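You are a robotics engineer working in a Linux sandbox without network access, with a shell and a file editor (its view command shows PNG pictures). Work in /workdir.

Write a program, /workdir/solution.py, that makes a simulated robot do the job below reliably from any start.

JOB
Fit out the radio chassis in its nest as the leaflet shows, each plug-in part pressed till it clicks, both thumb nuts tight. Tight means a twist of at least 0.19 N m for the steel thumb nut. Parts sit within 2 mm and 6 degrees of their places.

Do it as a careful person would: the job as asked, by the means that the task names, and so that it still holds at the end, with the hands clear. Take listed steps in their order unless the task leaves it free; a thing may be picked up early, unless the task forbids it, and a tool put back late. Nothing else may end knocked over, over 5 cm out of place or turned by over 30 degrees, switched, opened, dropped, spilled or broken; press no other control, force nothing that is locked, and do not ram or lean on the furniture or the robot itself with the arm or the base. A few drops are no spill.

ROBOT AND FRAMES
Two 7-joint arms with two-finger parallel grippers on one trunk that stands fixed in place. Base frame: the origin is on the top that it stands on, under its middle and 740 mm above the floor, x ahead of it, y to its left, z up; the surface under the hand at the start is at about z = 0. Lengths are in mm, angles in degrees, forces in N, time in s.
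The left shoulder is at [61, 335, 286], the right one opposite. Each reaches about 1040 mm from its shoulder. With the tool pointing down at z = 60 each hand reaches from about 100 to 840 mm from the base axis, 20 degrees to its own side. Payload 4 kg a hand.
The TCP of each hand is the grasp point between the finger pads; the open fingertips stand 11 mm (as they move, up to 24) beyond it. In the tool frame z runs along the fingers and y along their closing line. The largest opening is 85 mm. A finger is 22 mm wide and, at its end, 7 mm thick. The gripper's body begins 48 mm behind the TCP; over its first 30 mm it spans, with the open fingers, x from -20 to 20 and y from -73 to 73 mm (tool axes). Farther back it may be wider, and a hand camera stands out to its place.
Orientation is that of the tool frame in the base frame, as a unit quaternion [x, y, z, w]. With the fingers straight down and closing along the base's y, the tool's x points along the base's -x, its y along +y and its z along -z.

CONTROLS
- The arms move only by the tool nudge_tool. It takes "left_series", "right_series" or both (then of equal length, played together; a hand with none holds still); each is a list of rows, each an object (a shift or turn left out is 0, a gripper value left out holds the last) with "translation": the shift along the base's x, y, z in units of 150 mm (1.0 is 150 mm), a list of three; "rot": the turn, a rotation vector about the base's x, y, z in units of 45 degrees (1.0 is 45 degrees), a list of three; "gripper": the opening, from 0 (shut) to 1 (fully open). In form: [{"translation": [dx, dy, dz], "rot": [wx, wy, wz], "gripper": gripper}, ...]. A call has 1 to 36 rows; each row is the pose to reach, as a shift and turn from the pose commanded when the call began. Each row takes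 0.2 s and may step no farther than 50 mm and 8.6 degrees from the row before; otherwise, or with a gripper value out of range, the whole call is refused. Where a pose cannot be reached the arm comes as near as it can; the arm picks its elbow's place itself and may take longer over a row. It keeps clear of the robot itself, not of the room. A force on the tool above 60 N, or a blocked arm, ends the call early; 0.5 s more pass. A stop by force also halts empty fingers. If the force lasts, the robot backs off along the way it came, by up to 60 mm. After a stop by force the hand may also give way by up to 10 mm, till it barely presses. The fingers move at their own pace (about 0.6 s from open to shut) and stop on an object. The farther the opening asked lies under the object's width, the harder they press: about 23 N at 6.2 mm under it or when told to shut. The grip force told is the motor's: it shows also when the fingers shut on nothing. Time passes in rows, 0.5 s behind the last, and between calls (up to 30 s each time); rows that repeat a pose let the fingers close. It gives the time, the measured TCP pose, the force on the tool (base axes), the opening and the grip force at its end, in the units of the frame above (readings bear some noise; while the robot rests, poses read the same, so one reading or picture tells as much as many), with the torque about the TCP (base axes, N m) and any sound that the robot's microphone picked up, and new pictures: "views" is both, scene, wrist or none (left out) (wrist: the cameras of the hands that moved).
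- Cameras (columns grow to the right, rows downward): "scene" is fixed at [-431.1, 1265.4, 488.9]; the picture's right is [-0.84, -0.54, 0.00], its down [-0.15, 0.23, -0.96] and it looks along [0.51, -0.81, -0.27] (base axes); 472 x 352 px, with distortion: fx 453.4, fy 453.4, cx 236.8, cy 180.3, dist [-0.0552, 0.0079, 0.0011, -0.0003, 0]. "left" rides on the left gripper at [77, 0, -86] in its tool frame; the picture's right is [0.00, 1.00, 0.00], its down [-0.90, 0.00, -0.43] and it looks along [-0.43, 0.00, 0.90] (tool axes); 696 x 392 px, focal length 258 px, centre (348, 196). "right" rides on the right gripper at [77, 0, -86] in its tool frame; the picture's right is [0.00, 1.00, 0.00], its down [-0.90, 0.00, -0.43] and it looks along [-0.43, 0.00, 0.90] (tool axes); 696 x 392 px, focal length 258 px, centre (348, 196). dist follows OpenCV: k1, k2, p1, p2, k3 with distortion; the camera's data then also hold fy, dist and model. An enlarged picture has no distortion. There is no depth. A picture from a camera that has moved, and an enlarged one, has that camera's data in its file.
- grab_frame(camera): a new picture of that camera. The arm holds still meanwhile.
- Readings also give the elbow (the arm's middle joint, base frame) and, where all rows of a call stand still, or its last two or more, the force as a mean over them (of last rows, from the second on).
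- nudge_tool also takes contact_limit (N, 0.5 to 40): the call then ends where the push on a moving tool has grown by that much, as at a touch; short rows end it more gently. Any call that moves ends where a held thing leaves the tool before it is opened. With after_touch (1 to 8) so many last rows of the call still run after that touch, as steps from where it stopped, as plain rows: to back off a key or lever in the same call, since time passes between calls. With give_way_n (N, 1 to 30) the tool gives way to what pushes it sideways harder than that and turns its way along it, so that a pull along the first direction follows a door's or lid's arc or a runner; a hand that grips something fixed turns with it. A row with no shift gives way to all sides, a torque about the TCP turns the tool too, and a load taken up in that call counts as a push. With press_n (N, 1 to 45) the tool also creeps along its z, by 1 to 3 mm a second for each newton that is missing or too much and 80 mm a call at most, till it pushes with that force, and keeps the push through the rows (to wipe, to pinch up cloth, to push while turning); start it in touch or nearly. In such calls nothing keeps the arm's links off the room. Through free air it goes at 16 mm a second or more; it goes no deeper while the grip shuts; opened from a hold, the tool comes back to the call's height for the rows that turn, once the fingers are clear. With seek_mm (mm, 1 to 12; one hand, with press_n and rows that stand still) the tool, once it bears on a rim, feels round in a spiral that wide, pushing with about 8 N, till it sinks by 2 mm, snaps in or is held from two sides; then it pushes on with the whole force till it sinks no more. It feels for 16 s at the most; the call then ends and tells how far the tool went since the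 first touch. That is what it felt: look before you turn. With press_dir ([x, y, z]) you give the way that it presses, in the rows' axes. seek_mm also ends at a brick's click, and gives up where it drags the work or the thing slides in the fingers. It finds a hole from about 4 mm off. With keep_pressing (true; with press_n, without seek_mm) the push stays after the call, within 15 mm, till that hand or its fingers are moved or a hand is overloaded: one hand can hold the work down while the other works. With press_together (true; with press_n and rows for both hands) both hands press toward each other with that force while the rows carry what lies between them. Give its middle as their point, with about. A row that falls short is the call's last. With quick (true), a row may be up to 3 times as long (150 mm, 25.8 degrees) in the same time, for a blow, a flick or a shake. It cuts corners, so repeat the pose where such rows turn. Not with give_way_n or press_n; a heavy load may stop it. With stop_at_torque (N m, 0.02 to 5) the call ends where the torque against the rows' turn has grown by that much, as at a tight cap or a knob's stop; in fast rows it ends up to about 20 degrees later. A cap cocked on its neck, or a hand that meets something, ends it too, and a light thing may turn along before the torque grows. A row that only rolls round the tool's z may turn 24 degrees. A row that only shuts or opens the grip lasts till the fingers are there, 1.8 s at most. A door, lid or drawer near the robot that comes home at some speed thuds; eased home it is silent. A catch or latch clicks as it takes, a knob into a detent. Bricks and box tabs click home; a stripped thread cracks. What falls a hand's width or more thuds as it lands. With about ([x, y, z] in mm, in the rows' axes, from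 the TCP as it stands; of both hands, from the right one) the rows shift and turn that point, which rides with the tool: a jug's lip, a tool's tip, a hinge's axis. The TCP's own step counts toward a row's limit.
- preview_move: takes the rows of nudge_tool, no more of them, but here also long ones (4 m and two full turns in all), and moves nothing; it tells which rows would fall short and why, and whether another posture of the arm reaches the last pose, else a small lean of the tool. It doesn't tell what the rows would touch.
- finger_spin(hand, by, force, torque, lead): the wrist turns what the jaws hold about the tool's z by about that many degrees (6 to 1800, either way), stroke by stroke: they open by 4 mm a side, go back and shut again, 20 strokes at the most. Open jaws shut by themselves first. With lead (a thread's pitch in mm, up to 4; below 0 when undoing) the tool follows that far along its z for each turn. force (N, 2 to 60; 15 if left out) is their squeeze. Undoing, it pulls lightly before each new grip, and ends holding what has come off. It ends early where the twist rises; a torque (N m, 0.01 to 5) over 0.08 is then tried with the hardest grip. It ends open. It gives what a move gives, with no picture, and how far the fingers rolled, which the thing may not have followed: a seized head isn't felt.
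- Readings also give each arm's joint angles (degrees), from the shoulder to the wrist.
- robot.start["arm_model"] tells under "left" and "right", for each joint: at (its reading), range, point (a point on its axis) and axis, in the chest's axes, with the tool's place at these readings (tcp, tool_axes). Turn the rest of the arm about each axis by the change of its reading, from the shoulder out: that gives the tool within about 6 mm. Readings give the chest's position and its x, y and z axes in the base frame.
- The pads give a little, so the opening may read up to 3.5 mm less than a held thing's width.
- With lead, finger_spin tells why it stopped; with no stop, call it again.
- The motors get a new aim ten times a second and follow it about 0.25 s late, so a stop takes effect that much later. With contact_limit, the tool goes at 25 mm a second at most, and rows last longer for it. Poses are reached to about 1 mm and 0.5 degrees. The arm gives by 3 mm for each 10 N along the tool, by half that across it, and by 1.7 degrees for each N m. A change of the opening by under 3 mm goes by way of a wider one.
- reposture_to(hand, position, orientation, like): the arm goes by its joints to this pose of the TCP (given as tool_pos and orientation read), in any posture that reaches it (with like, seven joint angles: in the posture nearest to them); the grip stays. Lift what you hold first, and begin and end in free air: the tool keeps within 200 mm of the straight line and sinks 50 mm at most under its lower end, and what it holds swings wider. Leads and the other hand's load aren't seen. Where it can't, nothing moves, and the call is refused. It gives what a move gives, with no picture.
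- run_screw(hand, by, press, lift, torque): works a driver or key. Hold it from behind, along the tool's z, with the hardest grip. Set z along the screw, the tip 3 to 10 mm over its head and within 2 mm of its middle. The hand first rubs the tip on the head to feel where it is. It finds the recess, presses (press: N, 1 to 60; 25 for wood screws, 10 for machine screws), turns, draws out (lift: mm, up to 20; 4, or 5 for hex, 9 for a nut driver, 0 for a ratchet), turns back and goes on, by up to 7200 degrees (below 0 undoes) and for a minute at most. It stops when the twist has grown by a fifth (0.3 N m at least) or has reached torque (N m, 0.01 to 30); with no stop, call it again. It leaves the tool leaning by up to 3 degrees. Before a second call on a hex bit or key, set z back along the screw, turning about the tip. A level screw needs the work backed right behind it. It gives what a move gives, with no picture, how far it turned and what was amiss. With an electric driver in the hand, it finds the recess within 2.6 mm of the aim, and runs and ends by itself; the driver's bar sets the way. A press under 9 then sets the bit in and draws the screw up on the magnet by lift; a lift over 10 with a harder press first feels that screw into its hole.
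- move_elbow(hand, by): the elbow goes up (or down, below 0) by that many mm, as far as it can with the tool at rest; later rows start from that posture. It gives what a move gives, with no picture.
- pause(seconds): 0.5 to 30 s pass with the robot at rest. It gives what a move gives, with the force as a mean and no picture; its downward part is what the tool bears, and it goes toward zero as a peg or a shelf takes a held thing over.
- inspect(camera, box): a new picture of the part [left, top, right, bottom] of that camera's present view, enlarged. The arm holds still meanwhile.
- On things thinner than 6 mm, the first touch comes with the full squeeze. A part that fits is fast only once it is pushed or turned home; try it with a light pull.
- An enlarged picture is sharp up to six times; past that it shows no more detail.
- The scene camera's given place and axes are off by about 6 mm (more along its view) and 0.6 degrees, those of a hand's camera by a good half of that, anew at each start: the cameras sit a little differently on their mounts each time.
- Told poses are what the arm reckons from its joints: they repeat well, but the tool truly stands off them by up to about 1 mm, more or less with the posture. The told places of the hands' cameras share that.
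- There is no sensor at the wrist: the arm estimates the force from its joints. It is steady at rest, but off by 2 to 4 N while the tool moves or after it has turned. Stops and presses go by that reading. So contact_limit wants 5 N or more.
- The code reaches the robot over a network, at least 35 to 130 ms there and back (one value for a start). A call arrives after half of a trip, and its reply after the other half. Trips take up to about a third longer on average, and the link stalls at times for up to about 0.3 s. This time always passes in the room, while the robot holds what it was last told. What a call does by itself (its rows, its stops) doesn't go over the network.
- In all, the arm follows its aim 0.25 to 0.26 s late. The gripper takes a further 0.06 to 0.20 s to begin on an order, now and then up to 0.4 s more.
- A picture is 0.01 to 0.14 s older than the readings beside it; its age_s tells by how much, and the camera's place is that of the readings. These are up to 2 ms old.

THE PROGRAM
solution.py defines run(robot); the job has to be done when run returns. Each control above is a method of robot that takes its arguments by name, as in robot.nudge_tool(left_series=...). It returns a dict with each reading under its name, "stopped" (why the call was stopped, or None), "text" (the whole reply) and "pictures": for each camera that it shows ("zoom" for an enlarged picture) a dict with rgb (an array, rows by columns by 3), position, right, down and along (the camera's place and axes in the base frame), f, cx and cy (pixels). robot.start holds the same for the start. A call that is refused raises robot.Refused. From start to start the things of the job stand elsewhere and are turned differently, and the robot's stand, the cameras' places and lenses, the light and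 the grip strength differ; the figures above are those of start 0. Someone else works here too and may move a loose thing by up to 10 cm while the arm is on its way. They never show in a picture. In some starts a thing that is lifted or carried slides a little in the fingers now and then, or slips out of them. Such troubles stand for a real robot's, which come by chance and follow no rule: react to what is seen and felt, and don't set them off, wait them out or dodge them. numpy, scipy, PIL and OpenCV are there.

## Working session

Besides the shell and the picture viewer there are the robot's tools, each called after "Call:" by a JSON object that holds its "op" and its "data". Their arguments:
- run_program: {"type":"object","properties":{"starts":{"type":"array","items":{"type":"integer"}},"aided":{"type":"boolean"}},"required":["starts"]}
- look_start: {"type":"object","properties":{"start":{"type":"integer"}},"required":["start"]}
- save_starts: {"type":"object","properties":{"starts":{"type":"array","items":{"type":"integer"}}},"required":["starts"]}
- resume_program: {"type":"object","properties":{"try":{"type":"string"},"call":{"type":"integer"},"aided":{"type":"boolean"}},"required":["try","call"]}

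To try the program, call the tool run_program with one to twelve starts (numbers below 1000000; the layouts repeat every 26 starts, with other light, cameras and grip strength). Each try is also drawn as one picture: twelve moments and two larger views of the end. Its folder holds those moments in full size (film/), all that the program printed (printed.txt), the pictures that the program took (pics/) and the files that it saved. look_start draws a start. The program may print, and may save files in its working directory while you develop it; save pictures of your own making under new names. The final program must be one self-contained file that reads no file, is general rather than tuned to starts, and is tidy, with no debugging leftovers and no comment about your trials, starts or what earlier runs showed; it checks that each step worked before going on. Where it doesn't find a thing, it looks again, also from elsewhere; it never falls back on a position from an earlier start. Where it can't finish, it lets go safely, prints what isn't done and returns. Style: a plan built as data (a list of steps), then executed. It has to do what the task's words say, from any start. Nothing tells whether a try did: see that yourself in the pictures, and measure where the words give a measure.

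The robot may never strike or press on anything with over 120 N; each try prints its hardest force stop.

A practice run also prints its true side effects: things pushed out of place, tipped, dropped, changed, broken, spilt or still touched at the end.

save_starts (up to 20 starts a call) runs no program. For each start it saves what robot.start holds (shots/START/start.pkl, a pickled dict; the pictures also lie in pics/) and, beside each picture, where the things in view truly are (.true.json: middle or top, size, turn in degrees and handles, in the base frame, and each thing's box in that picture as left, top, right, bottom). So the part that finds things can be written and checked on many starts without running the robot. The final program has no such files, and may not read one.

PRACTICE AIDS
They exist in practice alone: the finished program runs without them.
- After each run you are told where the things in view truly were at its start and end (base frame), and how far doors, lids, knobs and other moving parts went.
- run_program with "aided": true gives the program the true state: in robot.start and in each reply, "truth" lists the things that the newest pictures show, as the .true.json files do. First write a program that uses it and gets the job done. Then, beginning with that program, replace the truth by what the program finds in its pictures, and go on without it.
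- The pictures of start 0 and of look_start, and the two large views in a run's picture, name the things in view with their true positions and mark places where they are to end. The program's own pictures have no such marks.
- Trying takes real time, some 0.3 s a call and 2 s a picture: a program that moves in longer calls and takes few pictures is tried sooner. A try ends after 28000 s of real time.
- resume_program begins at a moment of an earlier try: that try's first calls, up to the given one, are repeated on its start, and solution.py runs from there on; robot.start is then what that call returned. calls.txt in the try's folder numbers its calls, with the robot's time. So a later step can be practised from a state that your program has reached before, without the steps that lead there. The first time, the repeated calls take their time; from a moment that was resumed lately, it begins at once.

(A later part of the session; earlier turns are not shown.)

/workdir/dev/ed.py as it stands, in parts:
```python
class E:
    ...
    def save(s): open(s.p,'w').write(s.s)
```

Call:
{"op": "run_program", "data": {"starts": [228,229,230,231,232,233,234,235,236,237,238,239]}}

```text
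start 228: the program ran to its end; ended at 1134 s after 424 calls; force stops 0; side effects: none; picture: runs/038_start228/film.png
truly, at the start (base frame, mm): green main board middle [316.0, 384.0, 24.0], turned -62.0 degrees; white spacer middle [456.0, 333.0, 16.0], turned 80.0 degrees; white spacer middle [455.0, 513.0, 16.0], turned 90.0 degrees; hold-down bridge middle [81.0, 151.0, 8.0], turned -34.0 degrees; brown power connector middle [432.0, 148.0, 12.0], turned -94.0 degrees; grey speaker connector middle [404.0, 239.0, 12.0], turned 51.0 degrees; yellow phone connector middle [455.0, 378.0, 12.0], turned -63.0 degrees; silver tuner middle [150.0, -40.0, 15.0], turned -10.0 degrees; blue wireless module middle [438.0, -251.0, 15.0], turned -161.0 degrees; black heat sink middle [333.0, -215.0, 13.0], turned -180.0 degrees; gold shield can middle [261.0, -106.0, 8.0], turned -147.0 degrees; orange relay middle [118.0, -195.0, 11.0], turned 84.0 degrees; orange relay middle [150.0, -99.0, 11.0], turned -177.0 degrees; red blade fuse middle [222.0, -210.0, 10.0], turned 65.0 degrees; green blade fuse middle [235.0, 16.0, 10.0], turned -140.0 degrees; steel thumb nut middle [384.0, -4.0, 9.0], turned -7.0 degrees
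truly, at the end (base frame, mm): green main board middle [291.0, 161.0, 32.0], turned -90.0 degrees; white spacer middle [292.0, 232.0, 37.0], turned 50.0 degrees; white spacer middle [292.0, 88.0, 37.0], turned -29.0 degrees; hold-down bridge middle [293.0, 160.0, 61.0], turned -90.0 degrees; brown power connector middle [341.0, 207.0, 34.0], turned -90.0 degrees; grey speaker connector middle [341.0, 159.0, 34.0], turned 90.0 degrees; yellow phone connector middle [341.0, 115.0, 34.0], turned -90.0 degrees; silver tuner middle [291.0, 195.0, 37.0], turned 90.0 degrees; blue wireless module middle [291.0, 124.0, 37.0], turned -91.0 degrees; black heat sink middle [244.0, 217.0, 35.0], turned -90.0 degrees; gold shield can middle [244.0, 175.0, 30.0], turned -91.0 degrees; orange relay middle [244.0, 121.0, 33.0], turned -180.0 degrees; orange relay middle [244.0, 145.0, 33.0], turned -180.0 degrees; red blade fuse middle [235.0, 94.0, 31.0], turned 90.0 degrees; green blade fuse middle [261.0, 94.0, 31.0], turned -90.0 degrees; steel thumb nut middle [292.0, 232.0, 66.0], turned -9.0 degrees
All parts are fitted and both thumb nuts are tight.

start 229: the program ran to its end; ended at 1476 s after 537 calls; force stops 0; side effects: none; picture: runs/038_start229/film.png
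truly, at the start (base frame, mm): green main board middle [360.0, 376.0, 12.0], turned -178.0 degrees; white spacer middle [339.0, 184.0, 16.0], turned -2.0 degrees; white spacer middle [278.0, 478.0, 16.0], turned 113.0 degrees; hold-down bridge middle [312.0, -154.0, 8.0], turned 100.0 degrees; brown power connector middle [331.0, 82.0, 12.0], turned 37.0 degrees; grey speaker connector middle [329.0, 543.0, 12.0], turned 98.0 degrees; yellow phone connector middle [291.0, 197.0, 12.0], turned -179.0 degrees; silver tuner middle [198.0, -118.0, 15.0], turned 7.0 degrees; blue wireless module middle [119.0, -204.0, 15.0], turned 15.0 degrees; black heat sink middle [71.0, -72.0, 13.0], turned -123.0 degrees; gold shield can middle [400.0, -194.0, 8.0], turned -120.0 degrees; orange relay middle [258.0, -130.0, 11.0], turned 162.0 degrees; orange relay middle [222.0, -235.0, 11.0], turned -62.0 degrees; red blade fuse middle [180.0, -281.0, 10.0], turned 136.0 degrees; green blade fuse middle [191.0, -172.0, 10.0], turned -18.0 degrees; steel thumb nut middle [267.0, -461.0, 9.0], turned -135.0 degrees
truly, at the end (base frame, mm): green main board middle [192.0, 60.0, 32.0], turned -90.0 degrees; white spacer middle [192.0, 132.0, 37.0], turned 29.0 degrees; white spacer middle [192.0, -12.0, 37.0], turned 54.0 degrees; hold-down bridge middle [192.0, 60.0, 61.0], turned 90.0 degrees; brown power connector middle [242.0, 106.0, 34.0], turned 90.0 degrees; grey speaker connector middle [242.0, 58.0, 34.0], turned 90.0 degrees; yellow phone connector middle [242.0, 14.0, 34.0], turned 91.0 degrees; silver tuner middle [192.0, 94.0, 37.0], turned 90.0 degrees; black heat sink middle [145.0, 117.0, 35.0], turned -89.0 degrees; gold shield can middle [145.0, 75.0,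 30.0], turned -89.0 degrees; orange relay middle [145.0, 45.0, 33.0], turned -180.0 degrees; orange relay middle [145.0, 21.0, 33.0], turned -90.0 degrees; red blade fuse middle [136.0, -6.0, 31.0], turned 90.0 degrees; green blade fuse middle [162.0, -6.0, 31.0], turned -90.0 degrees; steel thumb nut middle [192.0, -12.0, 66.0], turned -76.0 degrees; steel thumb nut middle [192.0, 132.0, 66.0], turned 61.0 degrees
Trouble: the brown power connector was not between the fingers.
Trouble: the thumb nut does not get tight.
All parts are fitted and both thumb nuts are tight.

start 230: the program ran to its end; ended at 1535 s after 550 calls; force stops 0; side effects: none; picture: runs/038_start230/film.png
truly, at the start (base frame, mm): green main board middle [245.0, 353.0, 24.0], turned 3.0 degrees; white spacer middle [226.0, 518.0, 16.0], turned -27.0 degrees; white spacer middle [418.0, 444.0, 16.0], turned -111.0 degrees; hold-down bridge middle [150.0, -80.0, 8.0], turned 153.0 degrees; brown power connector middle [369.0, 414.0, 12.0], turned -140.0 degrees; grey speaker connector middle [365.0, 262.0, 12.0], turned -55.0 degrees; yellow phone connector middle [284.0, 493.0, 12.0], turned -64.0 degrees; silver tuner middle [39.0, -124.0, 15.0], turned -88.0 degrees; blue wireless module middle [260.0, -51.0, 15.0], turned 87.0 degrees; black heat sink middle [395.0, 37.0, 13.0], turned 108.0 degrees; gold shield can middle [380.0, -148.0, 8.0], turned -35.0 degrees; orange relay middle [122.0, -155.0, 11.0], turned 111.0 degrees; orange relay middle [340.0, -363.0, 11.0], turned -136.0 degrees; green blade fuse middle [109.0, -258.0, 10.0], turned -10.0 degrees; steel thumb nut middle [354.0, -312.0, 9.0], turned 56.0 degrees; steel thumb nut middle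 [271.0, -234.0, 9.0], turned 179.0 degrees
truly, at the end (base frame, mm): green main board middle [242.0, 111.0, 32.0], turned -90.0 degrees; white spacer middle [242.0, 38.0, 37.0], turned -148.0 degrees; white spacer middle [242.0, 182.0, 37.0], turned -112.0 degrees; hold-down bridge middle [242.0, 109.0, 61.0], turned -90.0 degrees; brown power connector middle [292.0, 157.0, 34.0], turned -90.0 degrees; grey speaker connector middle [292.0, 109.0, 34.0], turned -90.0 degrees; yellow phone connector middle [292.0, 65.0, 34.0], turned -90.0 degrees; blue wireless module middle [242.0, 74.0, 37.0], turned 90.0 degrees; orange relay middle [195.0, 71.0, 33.0], turned 90.0 degrees; red blade fuse middle [186.0, 44.0, 31.0], turned -90.0 degrees; green blade fuse middle [212.0, 44.0, 31.0], turned -90.0 degrees; steel thumb nut middle [242.0, 38.0, 66.0], turned -132.0 degrees; steel thumb nut middle [242.0, 182.0, 66.0], turned -178.0 degrees; leaflet middle [544.0, 50.0, 133.0], turned -91.0 degrees
Trouble: the steel thumb nut slipped out of the fingers.
All parts are fitted and both thumb nuts are tight.

start 231: the program ran to its end; ended at 1267 s after 465 calls; force stops 0; side effects: none; picture: runs/038_start231/film.png
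truly, at the start (base frame, mm): green main board middle [242.0, 332.0, 24.0], turned -90.0 degrees; white spacer middle [436.0, 546.0, 16.0], turned -125.0 degrees; white spacer middle [208.0, 546.0, 16.0], turned 156.0 degrees; hold-down bridge middle [238.0, -39.0, 8.0], turned -11.0 degrees; brown power connector middle [104.0, 525.0, 12.0], turned -91.0 degrees; grey speaker connector middle [37.0, 439.0, 12.0], turned -91.0 degrees; yellow phone connector middle [379.0, 418.0, 12.0], turned 146.0 degrees; silver tuner middle [163.0, -164.0, 15.0], turned -10.0 degrees; blue wireless module middle [408.0, -209.0, 15.0], turned -59.0 degrees; black heat sink middle [158.0, -106.0, 13.0], turned 43.0 degrees; orange relay middle [387.0, -113.0, 11.0], turned 172.0 degrees; red blade fuse middle [362.0, -207.0, 10.0], turned -99.0 degrees; steel thumb nut middle [371.0, 82.0, 9.0], turned -91.0 degrees; steel thumb nut middle [383.0, 209.0, 9.0], turned -170.0 degrees; leaflet middle [555.0, 151.0, 133.0], turned -96.0 degrees
truly, at the end (base frame, mm): green main board middle [242.0, 109.0, 32.0], turned -90.0 degrees; white spacer middle [242.0, 182.0, 37.0], turned 174.0 degrees; white spacer middle [242.0, 37.0, 37.0], turned 96.0 degrees; hold-down bridge middle [243.0, 109.0, 61.0], turned -90.0 degrees; brown power connector middle [292.0, 156.0, 34.0], turned 91.0 degrees; grey speaker connector middle [292.0, 108.0, 34.0], turned -90.0 degrees; yellow phone connector middle [292.0, 64.0, 34.0], turned 91.0 degrees; silver tuner middle [242.0, 143.0, 37.0], turned 91.0 degrees; blue wireless module middle [242.0, 72.0, 37.0], turned -89.0 degrees; black heat sink middle [195.0, 165.0, 35.0], turned 90.0 degrees; gold shield can middle [195.0, 123.0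, 30.0], turned 91.0 degrees; orange relay middle [195.0, 93.0, 33.0], turned -179.0 degrees; orange relay middle [195.0, 69.0, 33.0], turned -90.0 degrees; red blade fuse middle [186.0, 42.0, 31.0], turned -89.0 degrees; green blade fuse middle [212.0, 42.0, 31.0], turned -89.0 degrees; steel thumb nut middle [242.0, 182.0, 66.0], turned -101.0 degrees
All parts are fitted and both thumb nuts are tight.

start 232: the program ran to its end; ended at 1283 s after 466 calls; force stops 0; side effects: none; picture: runs/038_start232/film.png
truly, at the start (base frame, mm): green main board middle [268.0, 338.0, 24.0], turned 0.0 degrees; white spacer middle [291.0, 646.0, 16.0], turned 39.0 degrees; white spacer middle [393.0, 356.0, 16.0], turned 5.0 degrees; hold-down bridge middle [457.0, 184.0, 8.0], turned 91.0 degrees; brown power connector middle [411.0, 495.0, 12.0], turned -136.0 degrees; grey speaker connector middle [174.0, 471.0, 12.0], turned -120.0 degrees; yellow phone connector middle [371.0, 556.0, 12.0], turned 86.0 degrees; silver tuner middle [443.0, -59.0, 15.0], turned 26.0 degrees; blue wireless module middle [199.0, -11.0, 15.0], turned 177.0 degrees; black heat sink middle [275.0, -329.0, 13.0], turned 63.0 degrees; gold shield can middle [382.0, -20.0, 8.0], turned 76.0 degrees; orange relay middle [426.0, -158.0, 11.0], turned 96.0 degrees; orange relay middle [422.0, -289.0, 11.0], turned -169.0 degrees; red blade fuse middle [268.0, -163.0, 10.0], turned -91.0 degrees; green blade fuse middle [351.0, -269.0, 10.0], turned 59.0 degrees; steel thumb nut middle [514.0, -87.0, 9.0], turned -98.0 degrees
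truly, at the end (base frame, mm): green main board middle [292.0, 160.0, 32.0], turned -90.0 degrees; white spacer middle [292.0, 88.0, 37.0], turned -21.0 degrees; white spacer middle [292.0, 232.0, 37.0], turned -23.0 degrees; hold-down bridge middle [292.0, 160.0, 61.0], turned 90.0 degrees; brown power connector middle [342.0, 206.0, 34.0], turned 90.0 degrees; grey speaker connector middle [342.0, 158.0, 34.0], turned 90.0 degrees; yellow phone connector middle [342.0, 114.0, 34.0], turned 90.0 degrees; silver tuner middle [292.0, 194.0, 37.0], turned 90.0 degrees; blue wireless module middle [292.0, 123.0, 37.0], turned 91.0 degrees; black heat sink middle [245.0, 216.0, 35.0], turned -90.0 degrees; gold shield can middle [245.0, 174.0, 30.0], turned 91.0 degrees; orange relay middle [245.0, 144.0, 33.0], turned 91.0 degrees; orange relay middle [245.0, 120.0, 33.0], turned -90.0 degrees; red blade fuse middle [236.0, 93.0, 31.0], turned -90.0 degrees; green blade fuse middle [262.0, 93.0, 31.0], turned 90.0 degrees; steel thumb nut middle [292.0, 88.0, 66.0], turned -67.0 degrees
Trouble: the hold-down bridge was not between the fingers.
All parts are fitted and both thumb nuts are tight.

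start 233: the program ran to its end; ended at 929 s after 429 calls; force stops 0; side effects: none; picture: runs/038_start233/film.png
truly, at the start (base frame, mm): green main board middle [264.0, 184.0, 22.0], turned 93.0 degrees; white spacer middle [128.0, 289.0, 16.0], turned 119.0 degrees; white spacer middle [153.0, 337.0, 16.0], turned -113.0 degrees; hold-down bridge middle [254.0, -188.0, 8.0], turned 18.0 degrees; brown power connector middle [275.0, 317.0, 12.0], turned 19.0 degrees; grey speaker connector middle [355.0, 359.0, 12.0], turned -34.0 degrees; yellow phone connector middle [193.0, 341.0, 12.0], turned 159.0 degrees; silver tuner middle [167.0, -377.0, 15.0], turned -112.0 degrees; black heat sink middle [408.0, -458.0, 13.0], turned -104.0 degrees; gold shield can middle [333.0, -337.0, 8.0], turned 156.0 degrees; orange relay middle [342.0, 8.0, 11.0], turned -16.0 degrees; red blade fuse middle [185.0, -258.0, 10.0], turned 116.0 degrees; green blade fuse middle [338.0, -284.0, 10.0], turned -92.0 degrees; steel thumb nut middle [223.0, -520.0, 9.0], turned -87.0 degrees; steel thumb nut middle [359.0, -417.0, 9.0], turned 1.0 degrees; leaflet middle [498.0, -21.0, 133.0], turned -98.0 degrees
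truly, at the end (base frame, mm): green main board middle [192.0, -40.0, 32.0], turned -90.0 degrees; white spacer middle [128.0, 289.0, 16.0], turned 119.0 degrees; white spacer middle [153.0, 337.0, 16.0], turned -113.0 degrees; hold-down bridge middle [254.0, -188.0, 8.0], turned 18.0 degrees; brown power connector middle [242.0, 6.0, 34.0], turned 90.0 degrees; grey speaker connector middle [242.0, -42.0, 34.0], turned -90.0 degrees; yellow phone connector middle [242.0, -86.0, 34.0], turned -90.0 degrees; silver tuner middle [167.0, -377.0, 15.0], turned -112.0 degrees; blue wireless module middle [60.0, -86.0, 15.0], turned 12.0 degrees; black heat sink middle [408.0, -458.0, 13.0], turned -104.0 degrees; gold shield can middle [333.0, -337.0, 8.0], turned 156.0 degrees; orange relay middle [342.0, 8.0, 11.0], turned -16.0 degrees; orange relay middle [13.0, -500.0, 11.0], turned 135.0 degrees; red blade fuse middle [185.0, -258.0, 10.0], turned 116.0 degrees; green blade fuse middle [338.0, -284.0, 10.0], turned -92.0 degrees; steel thumb nut middle [223.0, -520.0, 9.0], turned -87.0 degrees
Trouble: the silver tuner is no longer where it was.
Stopped: the silver tuner is nowhere to be seen. Not done: silver tuner into its socket; blue wireless module into its socket; gold shield can into its socket; black heat sink into its socket; orange relay into its socket; orange relay into its socket; green blade fuse into its socket; red blade fuse into its socket; first spacer onto its stud; second spacer onto its stud; bridge onto the spacers; first thumb nut tight; second thumb nut tight

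start 234: the program ran to its end; ended at 1276 s after 495 calls; force stops 0; side effects: none; picture: runs/038_start234/film.png
truly, at the start (base frame, mm): green main board middle [275.0, 349.0, 24.0], turned -14.0 degrees; white spacer middle [429.0, 195.0, 16.0], turned 52.0 degrees; white spacer middle [427.0, 317.0, 16.0], turned -9.0 degrees; hold-down bridge middle [365.0, -30.0, 8.0], turned 12.0 degrees; brown power connector middle [482.0, 457.0, 12.0], turned 123.0 degrees; grey speaker connector middle [577.0, 477.0, 12.0], turned 27.0 degrees; yellow phone connector middle [325.0, 542.0, 12.0], turned -85.0 degrees; blue wireless module middle [280.0, 36.0, 15.0], turned -54.0 degrees; black heat sink middle [84.0, 65.0, 13.0], turned 137.0 degrees; orange relay middle [499.0, -301.0, 11.0], turned -111.0 degrees; red blade fuse middle [481.0, -195.0, 10.0], turned 114.0 degrees; steel thumb nut middle [442.0, 89.0, 9.0], turned -176.0 degrees; steel thumb nut middle [485.0, -72.0, 9.0], turned -1.0 degrees; leaflet middle [610.0, 206.0, 133.0], turned -94.0 degrees
truly, at the end (base frame, mm): green main board middle [292.0, 159.0, 32.0], turned -90.0 degrees; white spacer middle [292.0, 232.0, 37.0], turned 51.0 degrees; white spacer middle [292.0, 88.0, 37.0], turned -69.0 degrees; hold-down bridge middle [292.0, 160.0, 61.0], turned 89.0 degrees; brown power connector middle [342.0, 205.0, 34.0], turned 90.0 degrees; grey speaker connector middle [342.0, 157.0, 34.0], turned -90.0 degrees; yellow phone connector middle [342.0, 113.0, 34.0], turned -90.0 degrees; silver tuner middle [292.0, 193.0, 37.0], turned 90.0 degrees; blue wireless module middle [292.0, 123.0, 37.0], turned -91.0 degrees; black heat sink middle [245.0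, 216.0, 35.0], turned 89.0 degrees; gold shield can middle [245.0, 174.0, 30.0], turned -91.0 degrees; orange relay middle [245.0, 120.0, 33.0], turned 90.0 degrees; orange relay middle [245.0, 144.0, 33.0], turned -1.0 degrees; red blade fuse middle [236.0, 93.0, 31.0], turned 89.0 degrees; green blade fuse middle [262.0, 93.0, 31.0], turned 90.0 degrees; steel thumb nut middle [292.0, 232.0, 66.0], turned -174.0 degrees
All parts are fitted and both thumb nuts are tight.

start 235: the program ran to its end; ended at 1379 s after 515 calls; force stops 0; side effects: none; picture: runs/038_start235/film.png
truly, at the start (base frame, mm): green main board middle [292.0, 382.0, 24.0], turned -90.0 degrees; white spacer middle [398.0, 206.0, 16.0], turned -45.0 degrees; white spacer middle [142.0, 314.0, 16.0], turned 118.0 degrees; hold-down bridge middle [355.0, -6.0, 8.0], turned 57.0 degrees; brown power connector middle [438.0, 514.0, 12.0], turned 165.0 degrees; grey speaker connector middle [155.0, 674.0, 12.0], turned 178.0 degrees; yellow phone connector middle [316.0, 543.0, 12.0], turned -50.0 degrees; silver tuner middle [400.0, -349.0, 15.0], turned 82.0 degrees; blue wireless module middle [547.0, -40.0, 15.0], turned 112.0 degrees; black heat sink middle [526.0, -181.0, 13.0], turned 53.0 degrees; gold shield can middle [456.0, -59.0, 8.0], turned -85.0 degrees; orange relay middle [253.0, -148.0, 11.0], turned 19.0 degrees; orange relay middle [385.0, -256.0, 11.0], turned -78.0 degrees; steel thumb nut middle [150.0, -333.0, 9.0], turned -136.0 degrees; steel thumb nut middle [393.0, -170.0, 9.0], turned -5.0 degrees; leaflet middle [556.0, 223.0, 133.0], turned -89.0 degrees
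truly, at the end (base frame, mm): green main board middle [292.0, 160.0, 32.0], turned -90.0 degrees; white spacer middle [292.0, 232.0, 37.0], turned -45.0 degrees; white spacer middle [292.0, 88.0, 37.0], turned 115.0 degrees; hold-down bridge middle [292.0, 161.0, 61.0], turned 90.0 degrees; brown power connector middle [342.0, 206.0, 34.0], turned 90.0 degrees; grey speaker connector middle [342.0, 158.0, 34.0], turned 90.0 degrees; yellow phone connector middle [341.0, 114.0, 34.0], turned -90.0 degrees; silver tuner middle [292.0, 194.0, 37.0], turned 90.0 degrees; blue wireless module middle [292.0, 124.0, 37.0], turned 90.0 degrees; black heat sink middle [245.0, 217.0, 35.0], turned -90.0 degrees; gold shield can middle [245.0, 175.0, 30.0], turned -91.0 degrees; orange relay middle [245.0, 121.0, 33.0], turned 0.0 degrees; orange relay middle [245.0, 145.0, 33.0], turned 0.0 degrees; red blade fuse middle [235.0, 94.0, 31.0], turned 90.0 degrees; green blade fuse middle [261.0, 94.0, 31.0], turned 90.0 degrees; steel thumb nut middle [292.0, 88.0, 66.0], turned -169.0 degrees
Trouble: the brown power connector slipped out of the fingers.
All parts are fitted and both thumb nuts are tight.

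start 236: the program ran to its end; ended at 1356 s after 506 calls; force stops 0; side effects: none; picture: runs/038_start236/film.png
truly, at the start (base frame, mm): green main board middle [292.0, 382.0, 24.0], turned -90.0 degrees; white spacer middle [366.0, 507.0, 16.0], turned -83.0 degrees; white spacer middle [248.0, 523.0, 16.0], turned 107.0 degrees; hold-down bridge middle [389.0, -56.0, 8.0], turned -3.0 degrees; brown power connector middle [183.0, 479.0, 12.0], turned 9.0 degrees; grey speaker connector middle [145.0, 567.0, 12.0], turned 116.0 degrees; yellow phone connector middle [400.0, 470.0, 12.0], turned 179.0 degrees; silver tuner middle [161.0, 117.0, 15.0], turned -145.0 degrees; blue wireless module middle [318.0, -152.0, 15.0], turned -135.0 degrees; black heat sink middle [519.0, -114.0, 13.0], turned -134.0 degrees; orange relay middle [391.0, -261.0, 11.0], turned -89.0 degrees; orange relay middle [216.0, -100.0, 11.0], turned -1.0 degrees; red blade fuse middle [442.0, 57.0, 10.0], turned 165.0 degrees; green blade fuse middle [471.0, -330.0, 10.0], turned -62.0 degrees; steel thumb nut middle [430.0, 150.0, 9.0], turned -73.0 degrees; leaflet middle [606.0, 189.0, 133.0], turned -96.0 degrees
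truly, at the end (base frame, mm): green main board middle [291.0, 160.0, 32.0], turned -90.0 degrees; white spacer middle [292.0, 231.0, 37.0], turned -113.0 degrees; white spacer middle [292.0, 88.0, 37.0], turned 76.0 degrees; hold-down bridge middle [292.0, 159.0, 61.0], turned -90.0 degrees; brown power connector middle [342.0, 206.0, 34.0], turned -91.0 degrees; grey speaker connector middle [341.0, 158.0, 34.0], turned 90.0 degrees; yellow phone connector middle [341.0, 114.0, 34.0], turned 90.0 degrees; silver tuner middle [292.0, 194.0, 37.0], turned -90.0 degrees; blue wireless module middle [291.0, 123.0, 37.0], turned -91.0 degrees; black heat sink middle [245.0, 216.0, 35.0], turned -90.0 degrees; gold shield can middle [244.0, 174.0, 30.0], turned 89.0 degrees; orange relay middle [244.0, 144.0, 33.0], turned -91.0 degrees; orange relay middle [244.0, 120.0, 33.0], turned 0.0 degrees; red blade fuse middle [235.0, 93.0, 31.0], turned 90.0 degrees; green blade fuse middle [261.0, 93.0, 31.0], turned 90.0 degrees; steel thumb nut middle [292.0, 232.0, 66.0], turned 12.0 degrees
Trouble: the hand did not reach its place: None.
All parts are fitted and both thumb nuts are tight.

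start 237: the program ran to its end; ended at 1294 s after 502 calls; force stops 0; side effects: none; picture: runs/038_start237/film.png
truly, at the start (base frame, mm): green main board middle [292.0, 354.0, 24.0], turned 170.0 degrees; white spacer middle [140.0, 264.0, 16.0], turned 170.0 degrees; white spacer middle [481.0, 476.0, 16.0], turned 169.0 degrees; hold-down bridge middle [289.0, -384.0, 8.0], turned -168.0 degrees; grey speaker connector middle [243.0, 570.0, 12.0], turned 74.0 degrees; yellow phone connector middle [157.0, 341.0, 12.0], turned -3.0 degrees; silver tuner middle [411.0, -6.0, 15.0], turned 92.0 degrees; blue wireless module middle [325.0, -201.0, 15.0], turned -123.0 degrees; black heat sink middle [371.0, -136.0, 13.0], turned -140.0 degrees; gold shield can middle [372.0, 91.0, 8.0], turned 33.0 degrees; orange relay middle [263.0, -92.0, 11.0], turned -174.0 degrees; steel thumb nut middle [152.0, -207.0, 9.0], turned 33.0 degrees; steel thumb nut middle [296.0, -135.0, 9.0], turned 127.0 degrees; leaflet middle [558.0, 179.0, 133.0], turned -86.0 degrees
truly, at the end (base frame, mm): green main board middle [243.0, 111.0, 32.0], turned -90.0 degrees; white spacer middle [242.0, 38.0, 37.0], turned 141.0 degrees; white spacer middle [242.0, 182.0, 37.0], turned 49.0 degrees; hold-down bridge middle [243.0, 110.0, 61.0], turned -90.0 degrees; brown power connector middle [293.0, 157.0, 34.0], turned 90.0 degrees; grey speaker connector middle [293.0, 109.0, 34.0], turned -90.0 degrees; yellow phone connector middle [292.0, 65.0, 34.0], turned -90.0 degrees; black heat sink middle [196.0, 167.0, 35.0], turned -90.0 degrees; gold shield can middle [196.0, 125.0, 30.0], turned 90.0 degrees; orange relay middle [195.0, 95.0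, 33.0], turned 179.0 degrees; orange relay middle [195.0, 71.0, 33.0], turned 0.0 degrees; red blade fuse middle [186.0, 44.0, 31.0], turned -90.0 degrees; green blade fuse middle [212.0, 43.0, 31.0], turned 89.0 degrees; steel thumb nut middle [242.0, 38.0, 66.0], turned 63.0 degrees; steel thumb nut middle [242.0, 182.0, 66.0], turned 129.0 degrees; leaflet middle [558.0, 179.0, 133.0], turned -86.0 degrees
Trouble: the gold shield can was not between the fingers.
All parts are fitted and both thumb nuts are tight.

start 238: the program ran to its end; ended at 1523 s after 517 calls; force stops 0; side effects: none; picture: runs/038_start238/film.png
truly, at the start (base frame, mm): green main board middle [222.0, 71.0, 24.0], turned 93.0 degrees; white spacer middle [63.0, 200.0, 16.0], turned 66.0 degrees; white spacer middle [327.0, 102.0, 16.0], turned 164.0 degrees; hold-down bridge middle [341.0, -87.0, 8.0], turned -95.0 degrees; brown power connector middle [70.0, 108.0, 12.0], turned -120.0 degrees; grey speaker connector middle [231.0, 391.0, 12.0], turned 152.0 degrees; yellow phone connector middle [73.0, 254.0, 12.0], turned -69.0 degrees; silver tuner middle [338.0, -211.0, 15.0], turned -120.0 degrees; black heat sink middle [344.0, -448.0, 13.0], turned 138.0 degrees; gold shield can middle [287.0, -308.0, 8.0], turned -32.0 degrees; orange relay middle [-39.0, -257.0, 11.0], turned 12.0 degrees; orange relay middle [211.0, -293.0, 11.0], turned 82.0 degrees; green blade fuse middle [278.0, -345.0, 10.0], turned -25.0 degrees; steel thumb nut middle [220.0, -341.0, 9.0], turned -41.0 degrees; steel thumb nut middle [402.0, -426.0, 9.0], turned -123.0 degrees; leaflet middle [504.0, -142.0, 133.0], turned -94.0 degrees
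truly, at the end (base frame, mm): green main board middle [192.0, -140.0, 32.0], turned -90.0 degrees; white spacer middle [192.0, -212.0, 37.0], turned 156.0 degrees; white spacer middle [192.0, -68.0, 37.0], turned 43.0 degrees; hold-down bridge middle [193.0, -141.0, 61.0], turned -90.0 degrees; brown power connector middle [242.0, -94.0, 34.0], turned -89.0 degrees; grey speaker connector middle [242.0, -142.0, 34.0], turned 90.0 degrees; yellow phone connector middle [242.0, -186.0, 34.0], turned 90.0 degrees; silver tuner middle [192.0, -106.0, 37.0], turned -90.0 degrees; blue wireless module middle [192.0, -177.0, 37.0], turned -90.0 degrees; black heat sink middle [145.0, -84.0, 35.0], turned -90.0 degrees; gold shield can middle [145.0, -126.0, 30.0], turned -90.0 degrees; orange relay middle [145.0, -180.0, 33.0], turned -90.0 degrees; orange relay middle [145.0, -156.0, 33.0], turned 0.0 degrees; red blade fuse middle [136.0, -207.0, 31.0], turned -91.0 degrees; green blade fuse middle [162.0, -207.0, 31.0], turned -90.0 degrees; steel thumb nut middle [192.0, -68.0, 66.0], turned -133.0 degrees
All parts are fitted and both thumb nuts are tight.

start 239: the program ran to its end; ended at 1316 s after 471 calls; force stops 0; side effects: none; picture: runs/038_start239/film.png
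truly, at the start (base frame, mm): green main board middle [242.0, 332.0, 24.0], turned -90.0 degrees; white spacer middle [384.0, 474.0, 16.0], turned -126.0 degrees; white spacer middle [-15.0, 391.0, 16.0], turned 105.0 degrees; hold-down bridge middle [298.0, -162.0, 8.0], turned 100.0 degrees; brown power connector middle [268.0, 480.0, 12.0], turned -158.0 degrees; grey speaker connector middle [380.0, 130.0, 12.0], turned 156.0 degrees; yellow phone connector middle [367.0, 363.0, 12.0], turned 169.0 degrees; silver tuner middle [300.0, -332.0, 15.0], turned -94.0 degrees; blue wireless module middle [62.0, 98.0, 15.0], turned 58.0 degrees; black heat sink middle [482.0, -193.0, 13.0], turned 105.0 degrees; gold shield can middle [153.0, -412.0, 8.0], turned -136.0 degrees; orange relay middle [127.0, -287.0, 11.0], turned 153.0 degrees; orange relay middle [226.0, -169.0, 11.0], turned -17.0 degrees; red blade fuse middle [237.0, -81.0, 10.0], turned -180.0 degrees; green blade fuse middle [163.0, -75.0, 10.0], turned -166.0 degrees; steel thumb nut middle [36.0, -101.0, 9.0], turned -56.0 degrees
truly, at the end (base frame, mm): green main board middle [242.0, 111.0, 32.0], turned -90.0 degrees; white spacer middle [243.0, 182.0, 37.0], turned 173.0 degrees; white spacer middle [242.0, 38.0, 37.0], turned -112.0 degrees; hold-down bridge middle [243.0, 109.0, 61.0], turned 90.0 degrees; brown power connector middle [292.0, 156.0, 34.0], turned 90.0 degrees; grey speaker connector middle [292.0, 108.0, 34.0], turned 90.0 degrees; yellow phone connector middle [292.0, 64.0, 34.0], turned 90.0 degrees; silver tuner middle [242.0, 145.0, 37.0], turned -90.0 degrees; blue wireless module middle [242.0, 74.0, 37.0], turned 89.0 degrees; black heat sink middle [195.0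, 167.0, 35.0], turned 90.0 degrees; gold shield can middle [195.0, 125.0, 30.0], turned 90.0 degrees; orange relay middle [195.0, 71.0, 33.0], turned 0.0 degrees; orange relay middle [195.0, 95.0, 33.0], turned 0.0 degrees; red blade fuse middle [185.0, 44.0, 31.0], turned -90.0 degrees; green blade fuse middle [211.0, 44.0, 31.0], turned -90.0 degrees; steel thumb nut middle [242.0, 38.0, 66.0], turned -90.0 degrees
All parts are fitted and both thumb nuts are tight.
```

```bash
cd /workdir && ls runs/038_start233 | head; ls runs/038_start233/pics | wc -l; grep -n -E "inspect|grab" runs/038_start233/calls.txt | sed -n 40,75p | cut -c1-170; grep -n -c "" runs/038_start233/calls.txt
```

```text
calls.txt
film
film.png
pics
printed.txt
solution.py
292
101:101 218.9 s inspect
106:106 231.7 s grab_frame
107:107 232.0 s inspect
108:108 233.4 s inspect
109:109 234.8 s inspect
110:110 235.8 s inspect
111:111 236.7 s inspect
112:112 237.6 s inspect
116:116 244.6 s grab_frame
117:117 244.8 s inspect
118:118 246.1 s inspect
121:121 252.0 s inspect
135:135 280.7 s inspect
138:138 291.4 s inspect
141:141 298.3 s inspect
144:144 305.2 s inspect
147:147 312.0 s inspect
153:153 329.7 s inspect
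160:160 342.9 s inspect
168:168 357.4 s inspect
171:171 363.4 s inspect
179:179 381.4 s inspect
187:187 395.5 s inspect
193:193 414.6 s inspect
200:200 429.8 s inspect
208:208 443.1 s inspect
211:211 449.7 s inspect
218:218 460.5 s grab_frame
221:221 463.6 s grab_frame
226:226 475.8 s grab_frame
227:227 476.1 s inspect
228:228 478.6 s inspect
229:229 480.0 s inspect
235:235 492.9 s inspect
238:238 497.8 s inspect
241:241 504.8 s inspect
428
```

View /workdir/runs/038_start233/film.png

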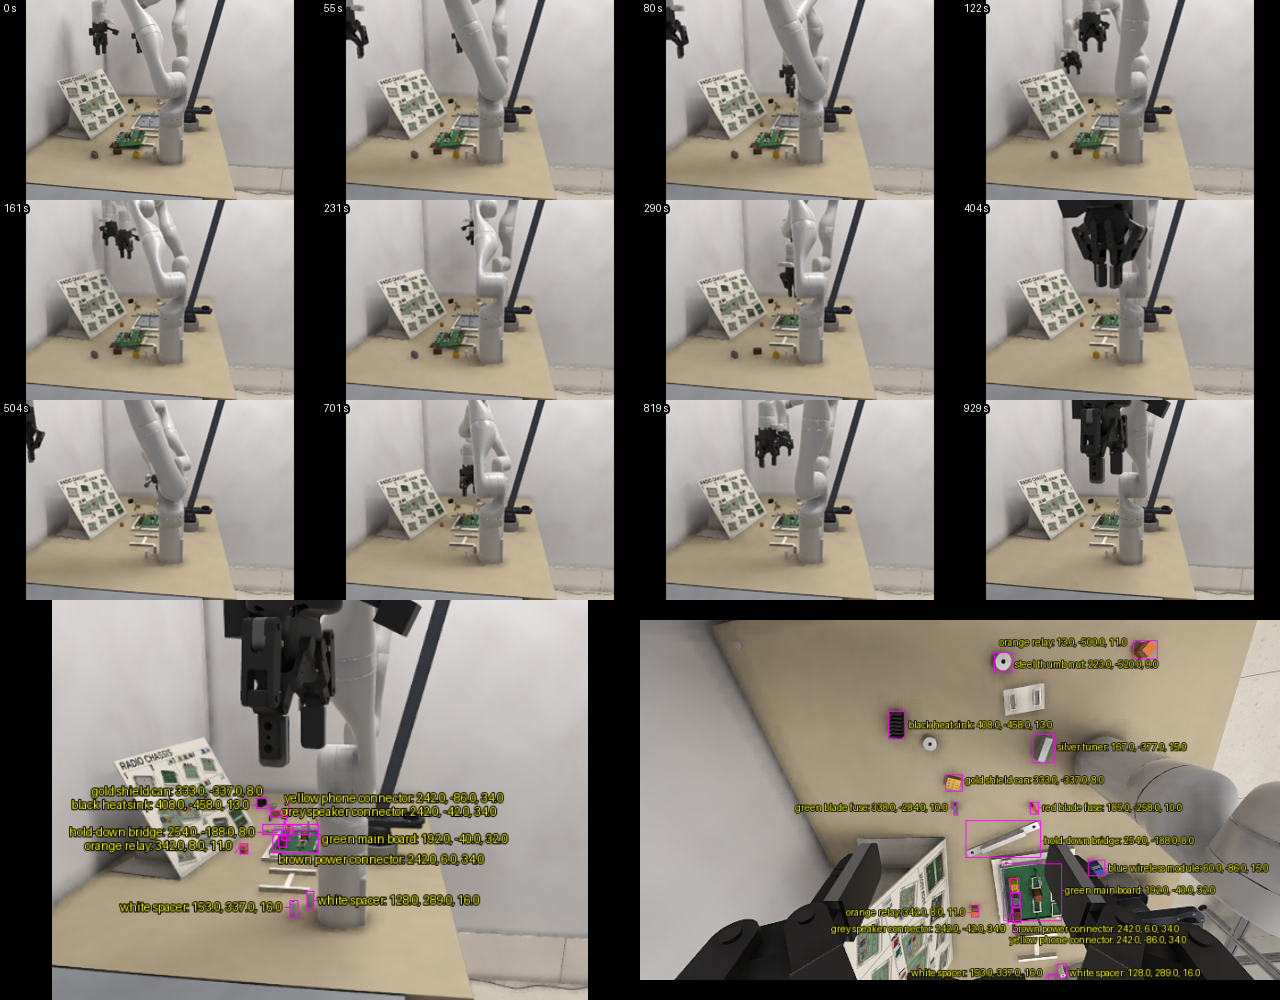

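```bash
cd /workdir && ls runs/038_start233/pics | grep png | tr '\n' ' ' | cut -c1-2600; sed -n 200,262p runs/038_start233/calls.txt | tr '\n' ';' | cut -c1-2500; cat runs/038_start233/pics/$(ls runs/038_start233/pics | grep json | sed -n 60p)
```

```text
000_left.png 000_right.png 000_scene.png 004_left.png 005_zoom.png 009_zoom.png 013_zoom.png 017_zoom.png 021_zoom.png 028_zoom.png 032_zoom.png 036_zoom.png 040_zoom.png 044_right.png 048_left.png 049_zoom.png 050_zoom.png 051_zoom.png 052_zoom.png 053_zoom.png 057_right.png 063_left.png 064_zoom.png 065_zoom.png 066_zoom.png 068_zoom.png 078_right.png 086_left.png 087_zoom.png 088_zoom.png 089_zoom.png 090_zoom.png 091_zoom.png 093_zoom.png 100_right.png 105_right.png 108_left.png 109_zoom.png 113_right.png 119_right.png 124_left.png 125_zoom.png 126_zoom.png 132_left.png 133_zoom.png 134_zoom.png 135_zoom.png 136_zoom.png 137_zoom.png 138_zoom.png 143_left.png 144_zoom.png 145_zoom.png 148_zoom.png 164_zoom.png 168_zoom.png 171_zoom.png 175_zoom.png 178_zoom.png 185_zoom.png 193_zoom.png 201_zoom.png 205_zoom.png 214_zoom.png 222_zoom.png 229_zoom.png 237_zoom.png 245_zoom.png 248_zoom.png 256_right.png 259_right.png 265_left.png 266_zoom.png 267_zoom.png 268_zoom.png 274_zoom.png 277_zoom.png 281_zoom.png 284_zoom.png 287_right.png 291_right.png 296_left.png 297_zoom.png 298_zoom.png 299_zoom.png 308_left.png 309_zoom.png 310_zoom.png 316_right.png 319_right.png 323_left.png 324_zoom.png 327_right.png 330_left.png 331_zoom.png 332_zoom.png 333_zoom.png 336_right.png 340_left.png 341_zoom.png 342_zoom.png 343_zoom.png 347_right.png 351_left.png 354_right.png 359_zoom.png 362_zoom.png 365_zoom.png 368_zoom.png 371_zoom.png 374_zoom.png 378_zoom.png 381_zoom.png 387_zoom.png 391_zoom.png 394_zoom.png 397_zoom.png 401_zoom.png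 405_zoom.png 408_zoom.png 411_zoom.png 414_left.png 415_zoom.png 416_zoom.png 417_zoom.png 418_zoom.png 419_zoom.png 422_right.png 426_right.png 431_right.png 439_left.png 440_zoom.png 441_zoom.png 446_left.png 447_zoom.png 448_zoom.png 449_zoom.png 452_right.png 455_right.png 458_right.png 461_left.png 462_zoom.png 465_right.png 470_right.png 473_right.png 476_right.png 
200 429.8 s inspect;201 431.2 s nudge_tool;202 433.8 s nudge_tool;203 435.4 s nudge_tool;204 437.7 s nudge_tool;205 440.7 s nudge_tool;206 441.7 s nudge_tool;207 443.1 s nudge_tool;208 443.1 s inspect;209 448.0 s reposture_to;210 449.6 s nudge_tool;211 449.7 s inspect;212 450.9 s pause;213 451.9 s nudge_tool;214 453.0 s pause;215 454.2 s nudge_tool;216 459.3 s reposture_to;217 460.4 s pause;218 460.5 s grab_frame;219 462.5 s reposture_to;220 463.6 s pause;221 463.6 s grab_frame;222 466.3 s reposture_to;223 471.1 s reposture_to;224 474.7 s reposture_to;225 475.8 s pause;226 475.8 s grab_frame;227 476.1 s inspect;228 478.6 s inspect;229 480.0 s inspect;230 483.8 s reposture_to;231 486.5 s reposture_to;232 488.8 s reposture_to;233 491.1 s reposture_to;234 492.8 s nudge_tool;235 492.9 s inspect;236 496.6 s reposture_to;237 497.7 s nudge_tool;238 497.8 s inspect;239 503.5 s reposture_to;240 504.7 s nudge_tool;241 504.8 s inspect;242 510.4 s reposture_to;243 511.6 s nudge_tool;244 511.6 s inspect;245 526.0 s reposture_to;246 527.1 s pause;247 527.1 s grab_frame;248 529.2 s reposture_to;249 530.3 s pause;250 530.4 s grab_frame;251 533.9 s reposture_to;252 537.4 s reposture_to;253 539.8 s reposture_to;254 540.8 s pause;255 540.9 s grab_frame;256 541.1 s inspect;257 543.2 s inspect;258 545.0 s inspect;259 551.2 s reposture_to;260 556.1 s reposture_to;261 558.9 s reposture_to;262 561.5 s reposture_to;
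{"position": [348.0, 342.0, 195.2], "right": [0.3248, -0.9457, -0.0004], "down": [-0.8535, -0.2933, 0.4308], "along": [-0.4075, -0.1396, -0.9025], "f": 1305.0, "cx": 330.5, "cy": 244.6, "age_s": 0.045}
```

```bash
cd /workdir && cat > /tmp/mont.py <<'EOF'
import sys
from PIL import Image, ImageDraw
d=sys.argv[1]; names=sys.argv[2:]
import glob
W,H=420,300; cols=4
ims=[glob.glob(f'{d}/pics/{n}_*.png')[0] for n in names]
M=Image.new('RGB',(W*cols,H*((len(ims)+cols-1)//cols)))
for i,p in enumerate(ims):
    im=Image.open(p).convert('RGB'); im.thumbnail((W,H)); ImageDraw.Draw(im).text((3,3),p.split('/')[-1],fill=(255,0,0)); M.paste(im,(i%cols*W,i//cols*H))
M.save('/workdir/pics/m.png')
EOF
python3 /tmp/mont.py runs/038_start233 248 256 259 265 266 267 268 274 277 281 284 296
```

```text
(no output)
```

View /workdir/pics/m.png

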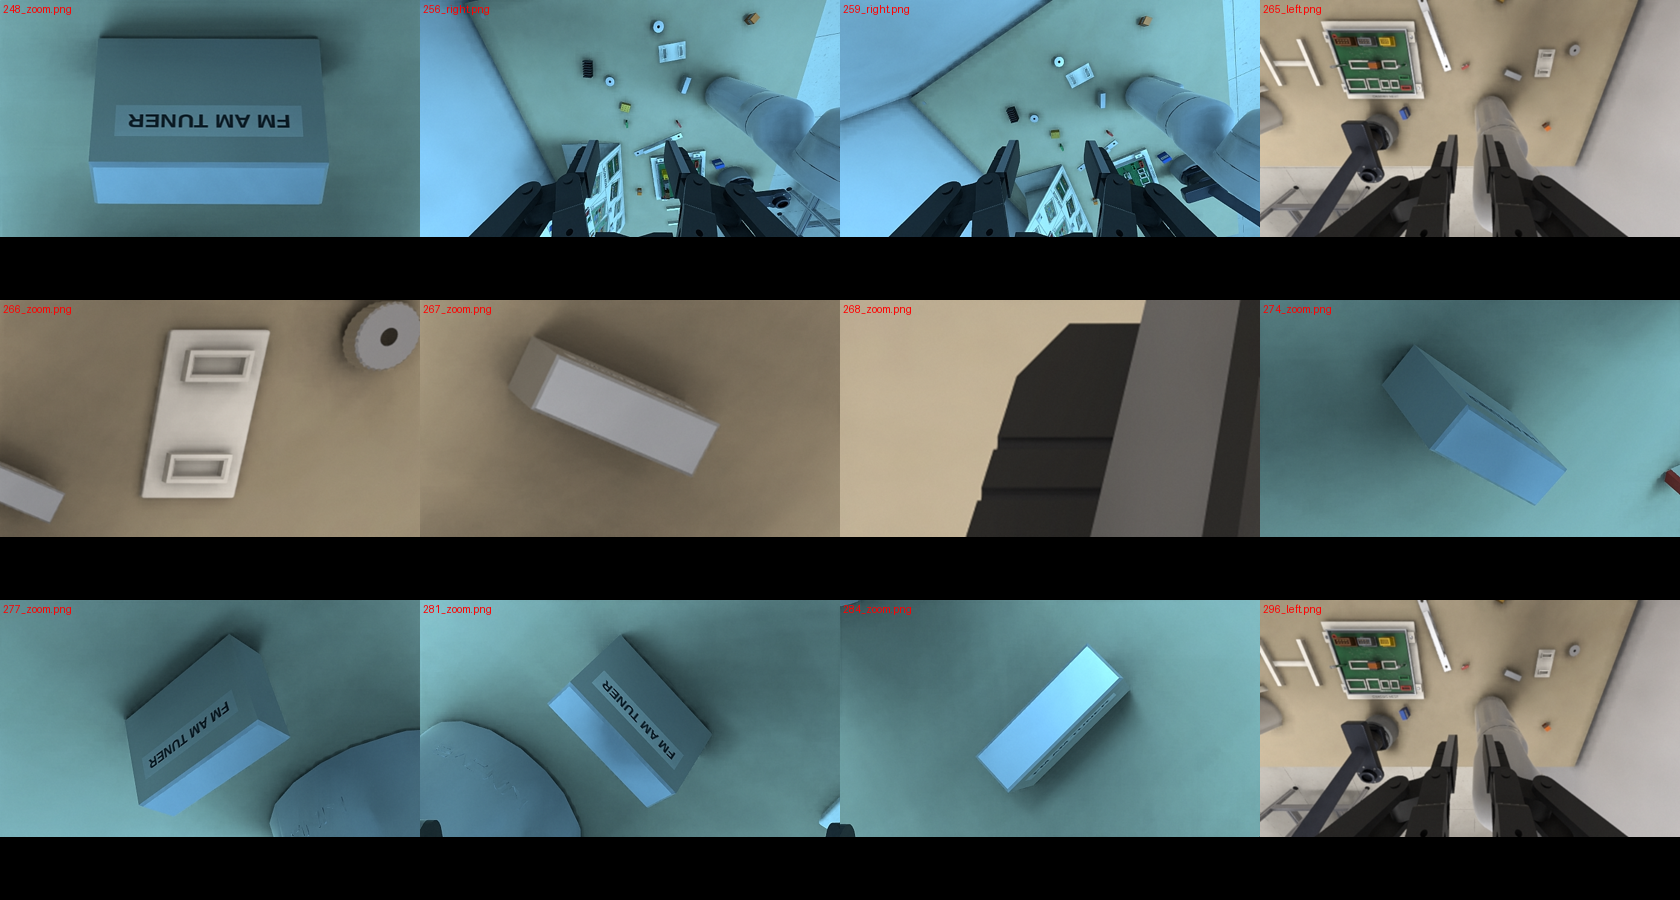

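```bash
cd /workdir && ls shots | wc -l; ls shots | sort -n | tr '\n' ' ' | cut -c1-900; echo; sed -n 1,60p dev/lib.py; ls dev
```

```text
33
0 1 2 3 4 5 6 7 8 9 10 11 12 13 14 15 16 17 18 19 20 21 22 23 24 25 26 27 28 29 52 53 142 

import sys,pickle,glob,json,time,os
sys.path.insert(0,'/workdir/dev')
exec(compile(''.join(open(f).read() for f in sorted(glob.glob('/workdir/src/*.py'))),'/workdir/all.py','exec'))
open('/workdir/all.py','w').write(''.join(open(f).read() for f in sorted(glob.glob('/workdir/src/*.py'))))
np.set_printoptions(precision=2,suppress=True,linewidth=170)
def load(f): return pickle.load(open(f,'rb'))
KINDS={s.kind.name:s.kind for s in PLAN}
def true_things(s):
    out=[]
    for c in('scene','left','right'):
        for t in json.load(open(f'/workdir/shots/{s}/pics/000_{c}.true.json'))['things']:
            if not any(u['name']==t['name'] and u['centre']==t['centre'] for u in out): out.append(t)
    return out
def draw(view,shape,pose,sc=2,im=None,col=(255,0,255)):
    if im is None: im=cv2.resize(view.rgb[:,:,::-1].astype(np.uint8),None,fx=sc,fy=sc,interpolation=cv2.INTER_CUBIC)
    rows,px,n=view.outline(shape,pose)
    for p in px[view.shows(px)]: cv2.circle(im,tuple(np.rint((p+.5)*sc-.5).astype(int)),1,col,-1)
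    return im
def note(*a): pass
def keep(*a): pass
def fat(x):
    if isinstance(x,dict) and 'view' in x:
        v=View(dict(rgb=cv2.imdecode(x['jpg'],1),right=x['told'][:3,0],down=x['told'][:3,1],along=x['told'][:3,2],position=x['told'][:3,3],f=x['f'],cx=x['middle'][0]+.5,cy=x['middle'][1]+.5))
        v.pose=x['pose'];v.hidden=np.unpackbits(x['hidden'])[:v.hidden.size].reshape(v.hidden.shape)
        if x['bench'] is not None: v.tints=tint_of(v.soft)-x['bench'];v.bare=is_bare(v.tints)
        return v
    if isinstance(x,dict) and 'bits' in x: return np.unpackbits(x['bits'])[:np.prod(x['shape'])].reshape(x['shape'])>0
    if isinstance(x,list): return [fat(y) for y in x]
    return x
def kept(f):
    d,t=load(f);return fat(d),t
KINDS['chassis']=CHASSIS
a0.py
a1.py
a10.py
a11.py
a12.py
a13.py
a14.py
a15.py
a16.py
a17.py
a2.py
a3.py
a4.py
a5.py
a6.py
a7.py
a8.py
a9.py
b1.py
b2.py
b3.py
b4.py
b5.py
b6.py
ba.py
ba_board.py
ba_ch.py
ba_parts.py
base0.py
bench.py
benches.pkl
blind.py
board_fit.pkl
bs.sh
c1.py
c2.py
c3.py
ch_fit.pkl
col0.py
drop_data.py
drop_recover.py
e1.py
e2.py
e3.py
ed.py
h1.py
h2.py
hooks.py
k1.py
l1.py
l2.py
lg.sh
lib.py
m1.py
m2.py
m3.py
m4.py
mast.py
mock.py
mont.py
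n1.py
n2.py
nutx.py
ortho.py
p1.py
p2.py
p3.py
pr.sh
probe.py
probe2.py
r1.py
r2.py
rect.py
rooms.pkl
route_cases.pkl
s1.py
sl.py
st1.py
t1.py
t2.py
t3.py
t3b.py
t4.py
t5.py
t_common.py
tmask.py
v1.py
v2.py
wrap.py
```

Call:
{"op": "save_starts", "data": {"starts": [233,1000,1001,1002,1003,1004,1005,1006,1007,1008,1009,1010,1011,1012,1013,1014,1015,1016,1017,1018]}}

```text
shots/233: start.pkl, pics/000_scene.true.json, pics/000_right.true.json, pics/000_left.true.json
shots/1000: start.pkl, pics/000_scene.true.json, pics/000_right.true.json, pics/000_left.true.json
shots/1001: start.pkl, pics/000_scene.true.json, pics/000_right.true.json, pics/000_left.true.json
shots/1002: start.pkl, pics/000_scene.true.json, pics/000_right.true.json, pics/000_left.true.json
shots/1003: start.pkl, pics/000_scene.true.json, pics/000_right.true.json, pics/000_left.true.json
shots/1004: start.pkl, pics/000_scene.true.json, pics/000_right.true.json, pics/000_left.true.json
shots/1005: start.pkl, pics/000_scene.true.json, pics/000_right.true.json, pics/000_left.true.json
shots/1006: start.pkl, pics/000_scene.true.json, pics/000_right.true.json, pics/000_left.true.json
shots/1007: start.pkl, pics/000_scene.true.json, pics/000_right.true.json, pics/000_left.true.json
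shots/1008: start.pkl, pics/000_scene.true.json, pics/000_right.true.json, pics/000_left.true.json
shots/1009: start.pkl, pics/000_scene.true.json, pics/000_right.true.json, pics/000_left.true.json
shots/1010: start.pkl, pics/000_scene.true.json, pics/000_right.true.json, pics/000_left.true.json
shots/1011: start.pkl, pics/000_scene.true.json, pics/000_right.true.json, pics/000_left.true.json
shots/1012: start.pkl, pics/000_scene.true.json, pics/000_right.true.json, pics/000_left.true.json
shots/1013: start.pkl, pics/000_scene.true.json, pics/000_right.true.json, pics/000_left.true.json
shots/1014: start.pkl, pics/000_scene.true.json, pics/000_right.true.json, pics/000_left.true.json
shots/1015: start.pkl, pics/000_scene.true.json, pics/000_right.true.json, pics/000_left.true.json
shots/1016: start.pkl, pics/000_scene.true.json, pics/000_right.true.json, pics/000_left.true.json
shots/1017: start.pkl, pics/000_scene.true.json, pics/000_right.true.json, pics/000_left.true.json
shots/1018: start.pkl, pics/000_scene.true.json, pics/000_right.true.json, pics/000_left.true.json
```

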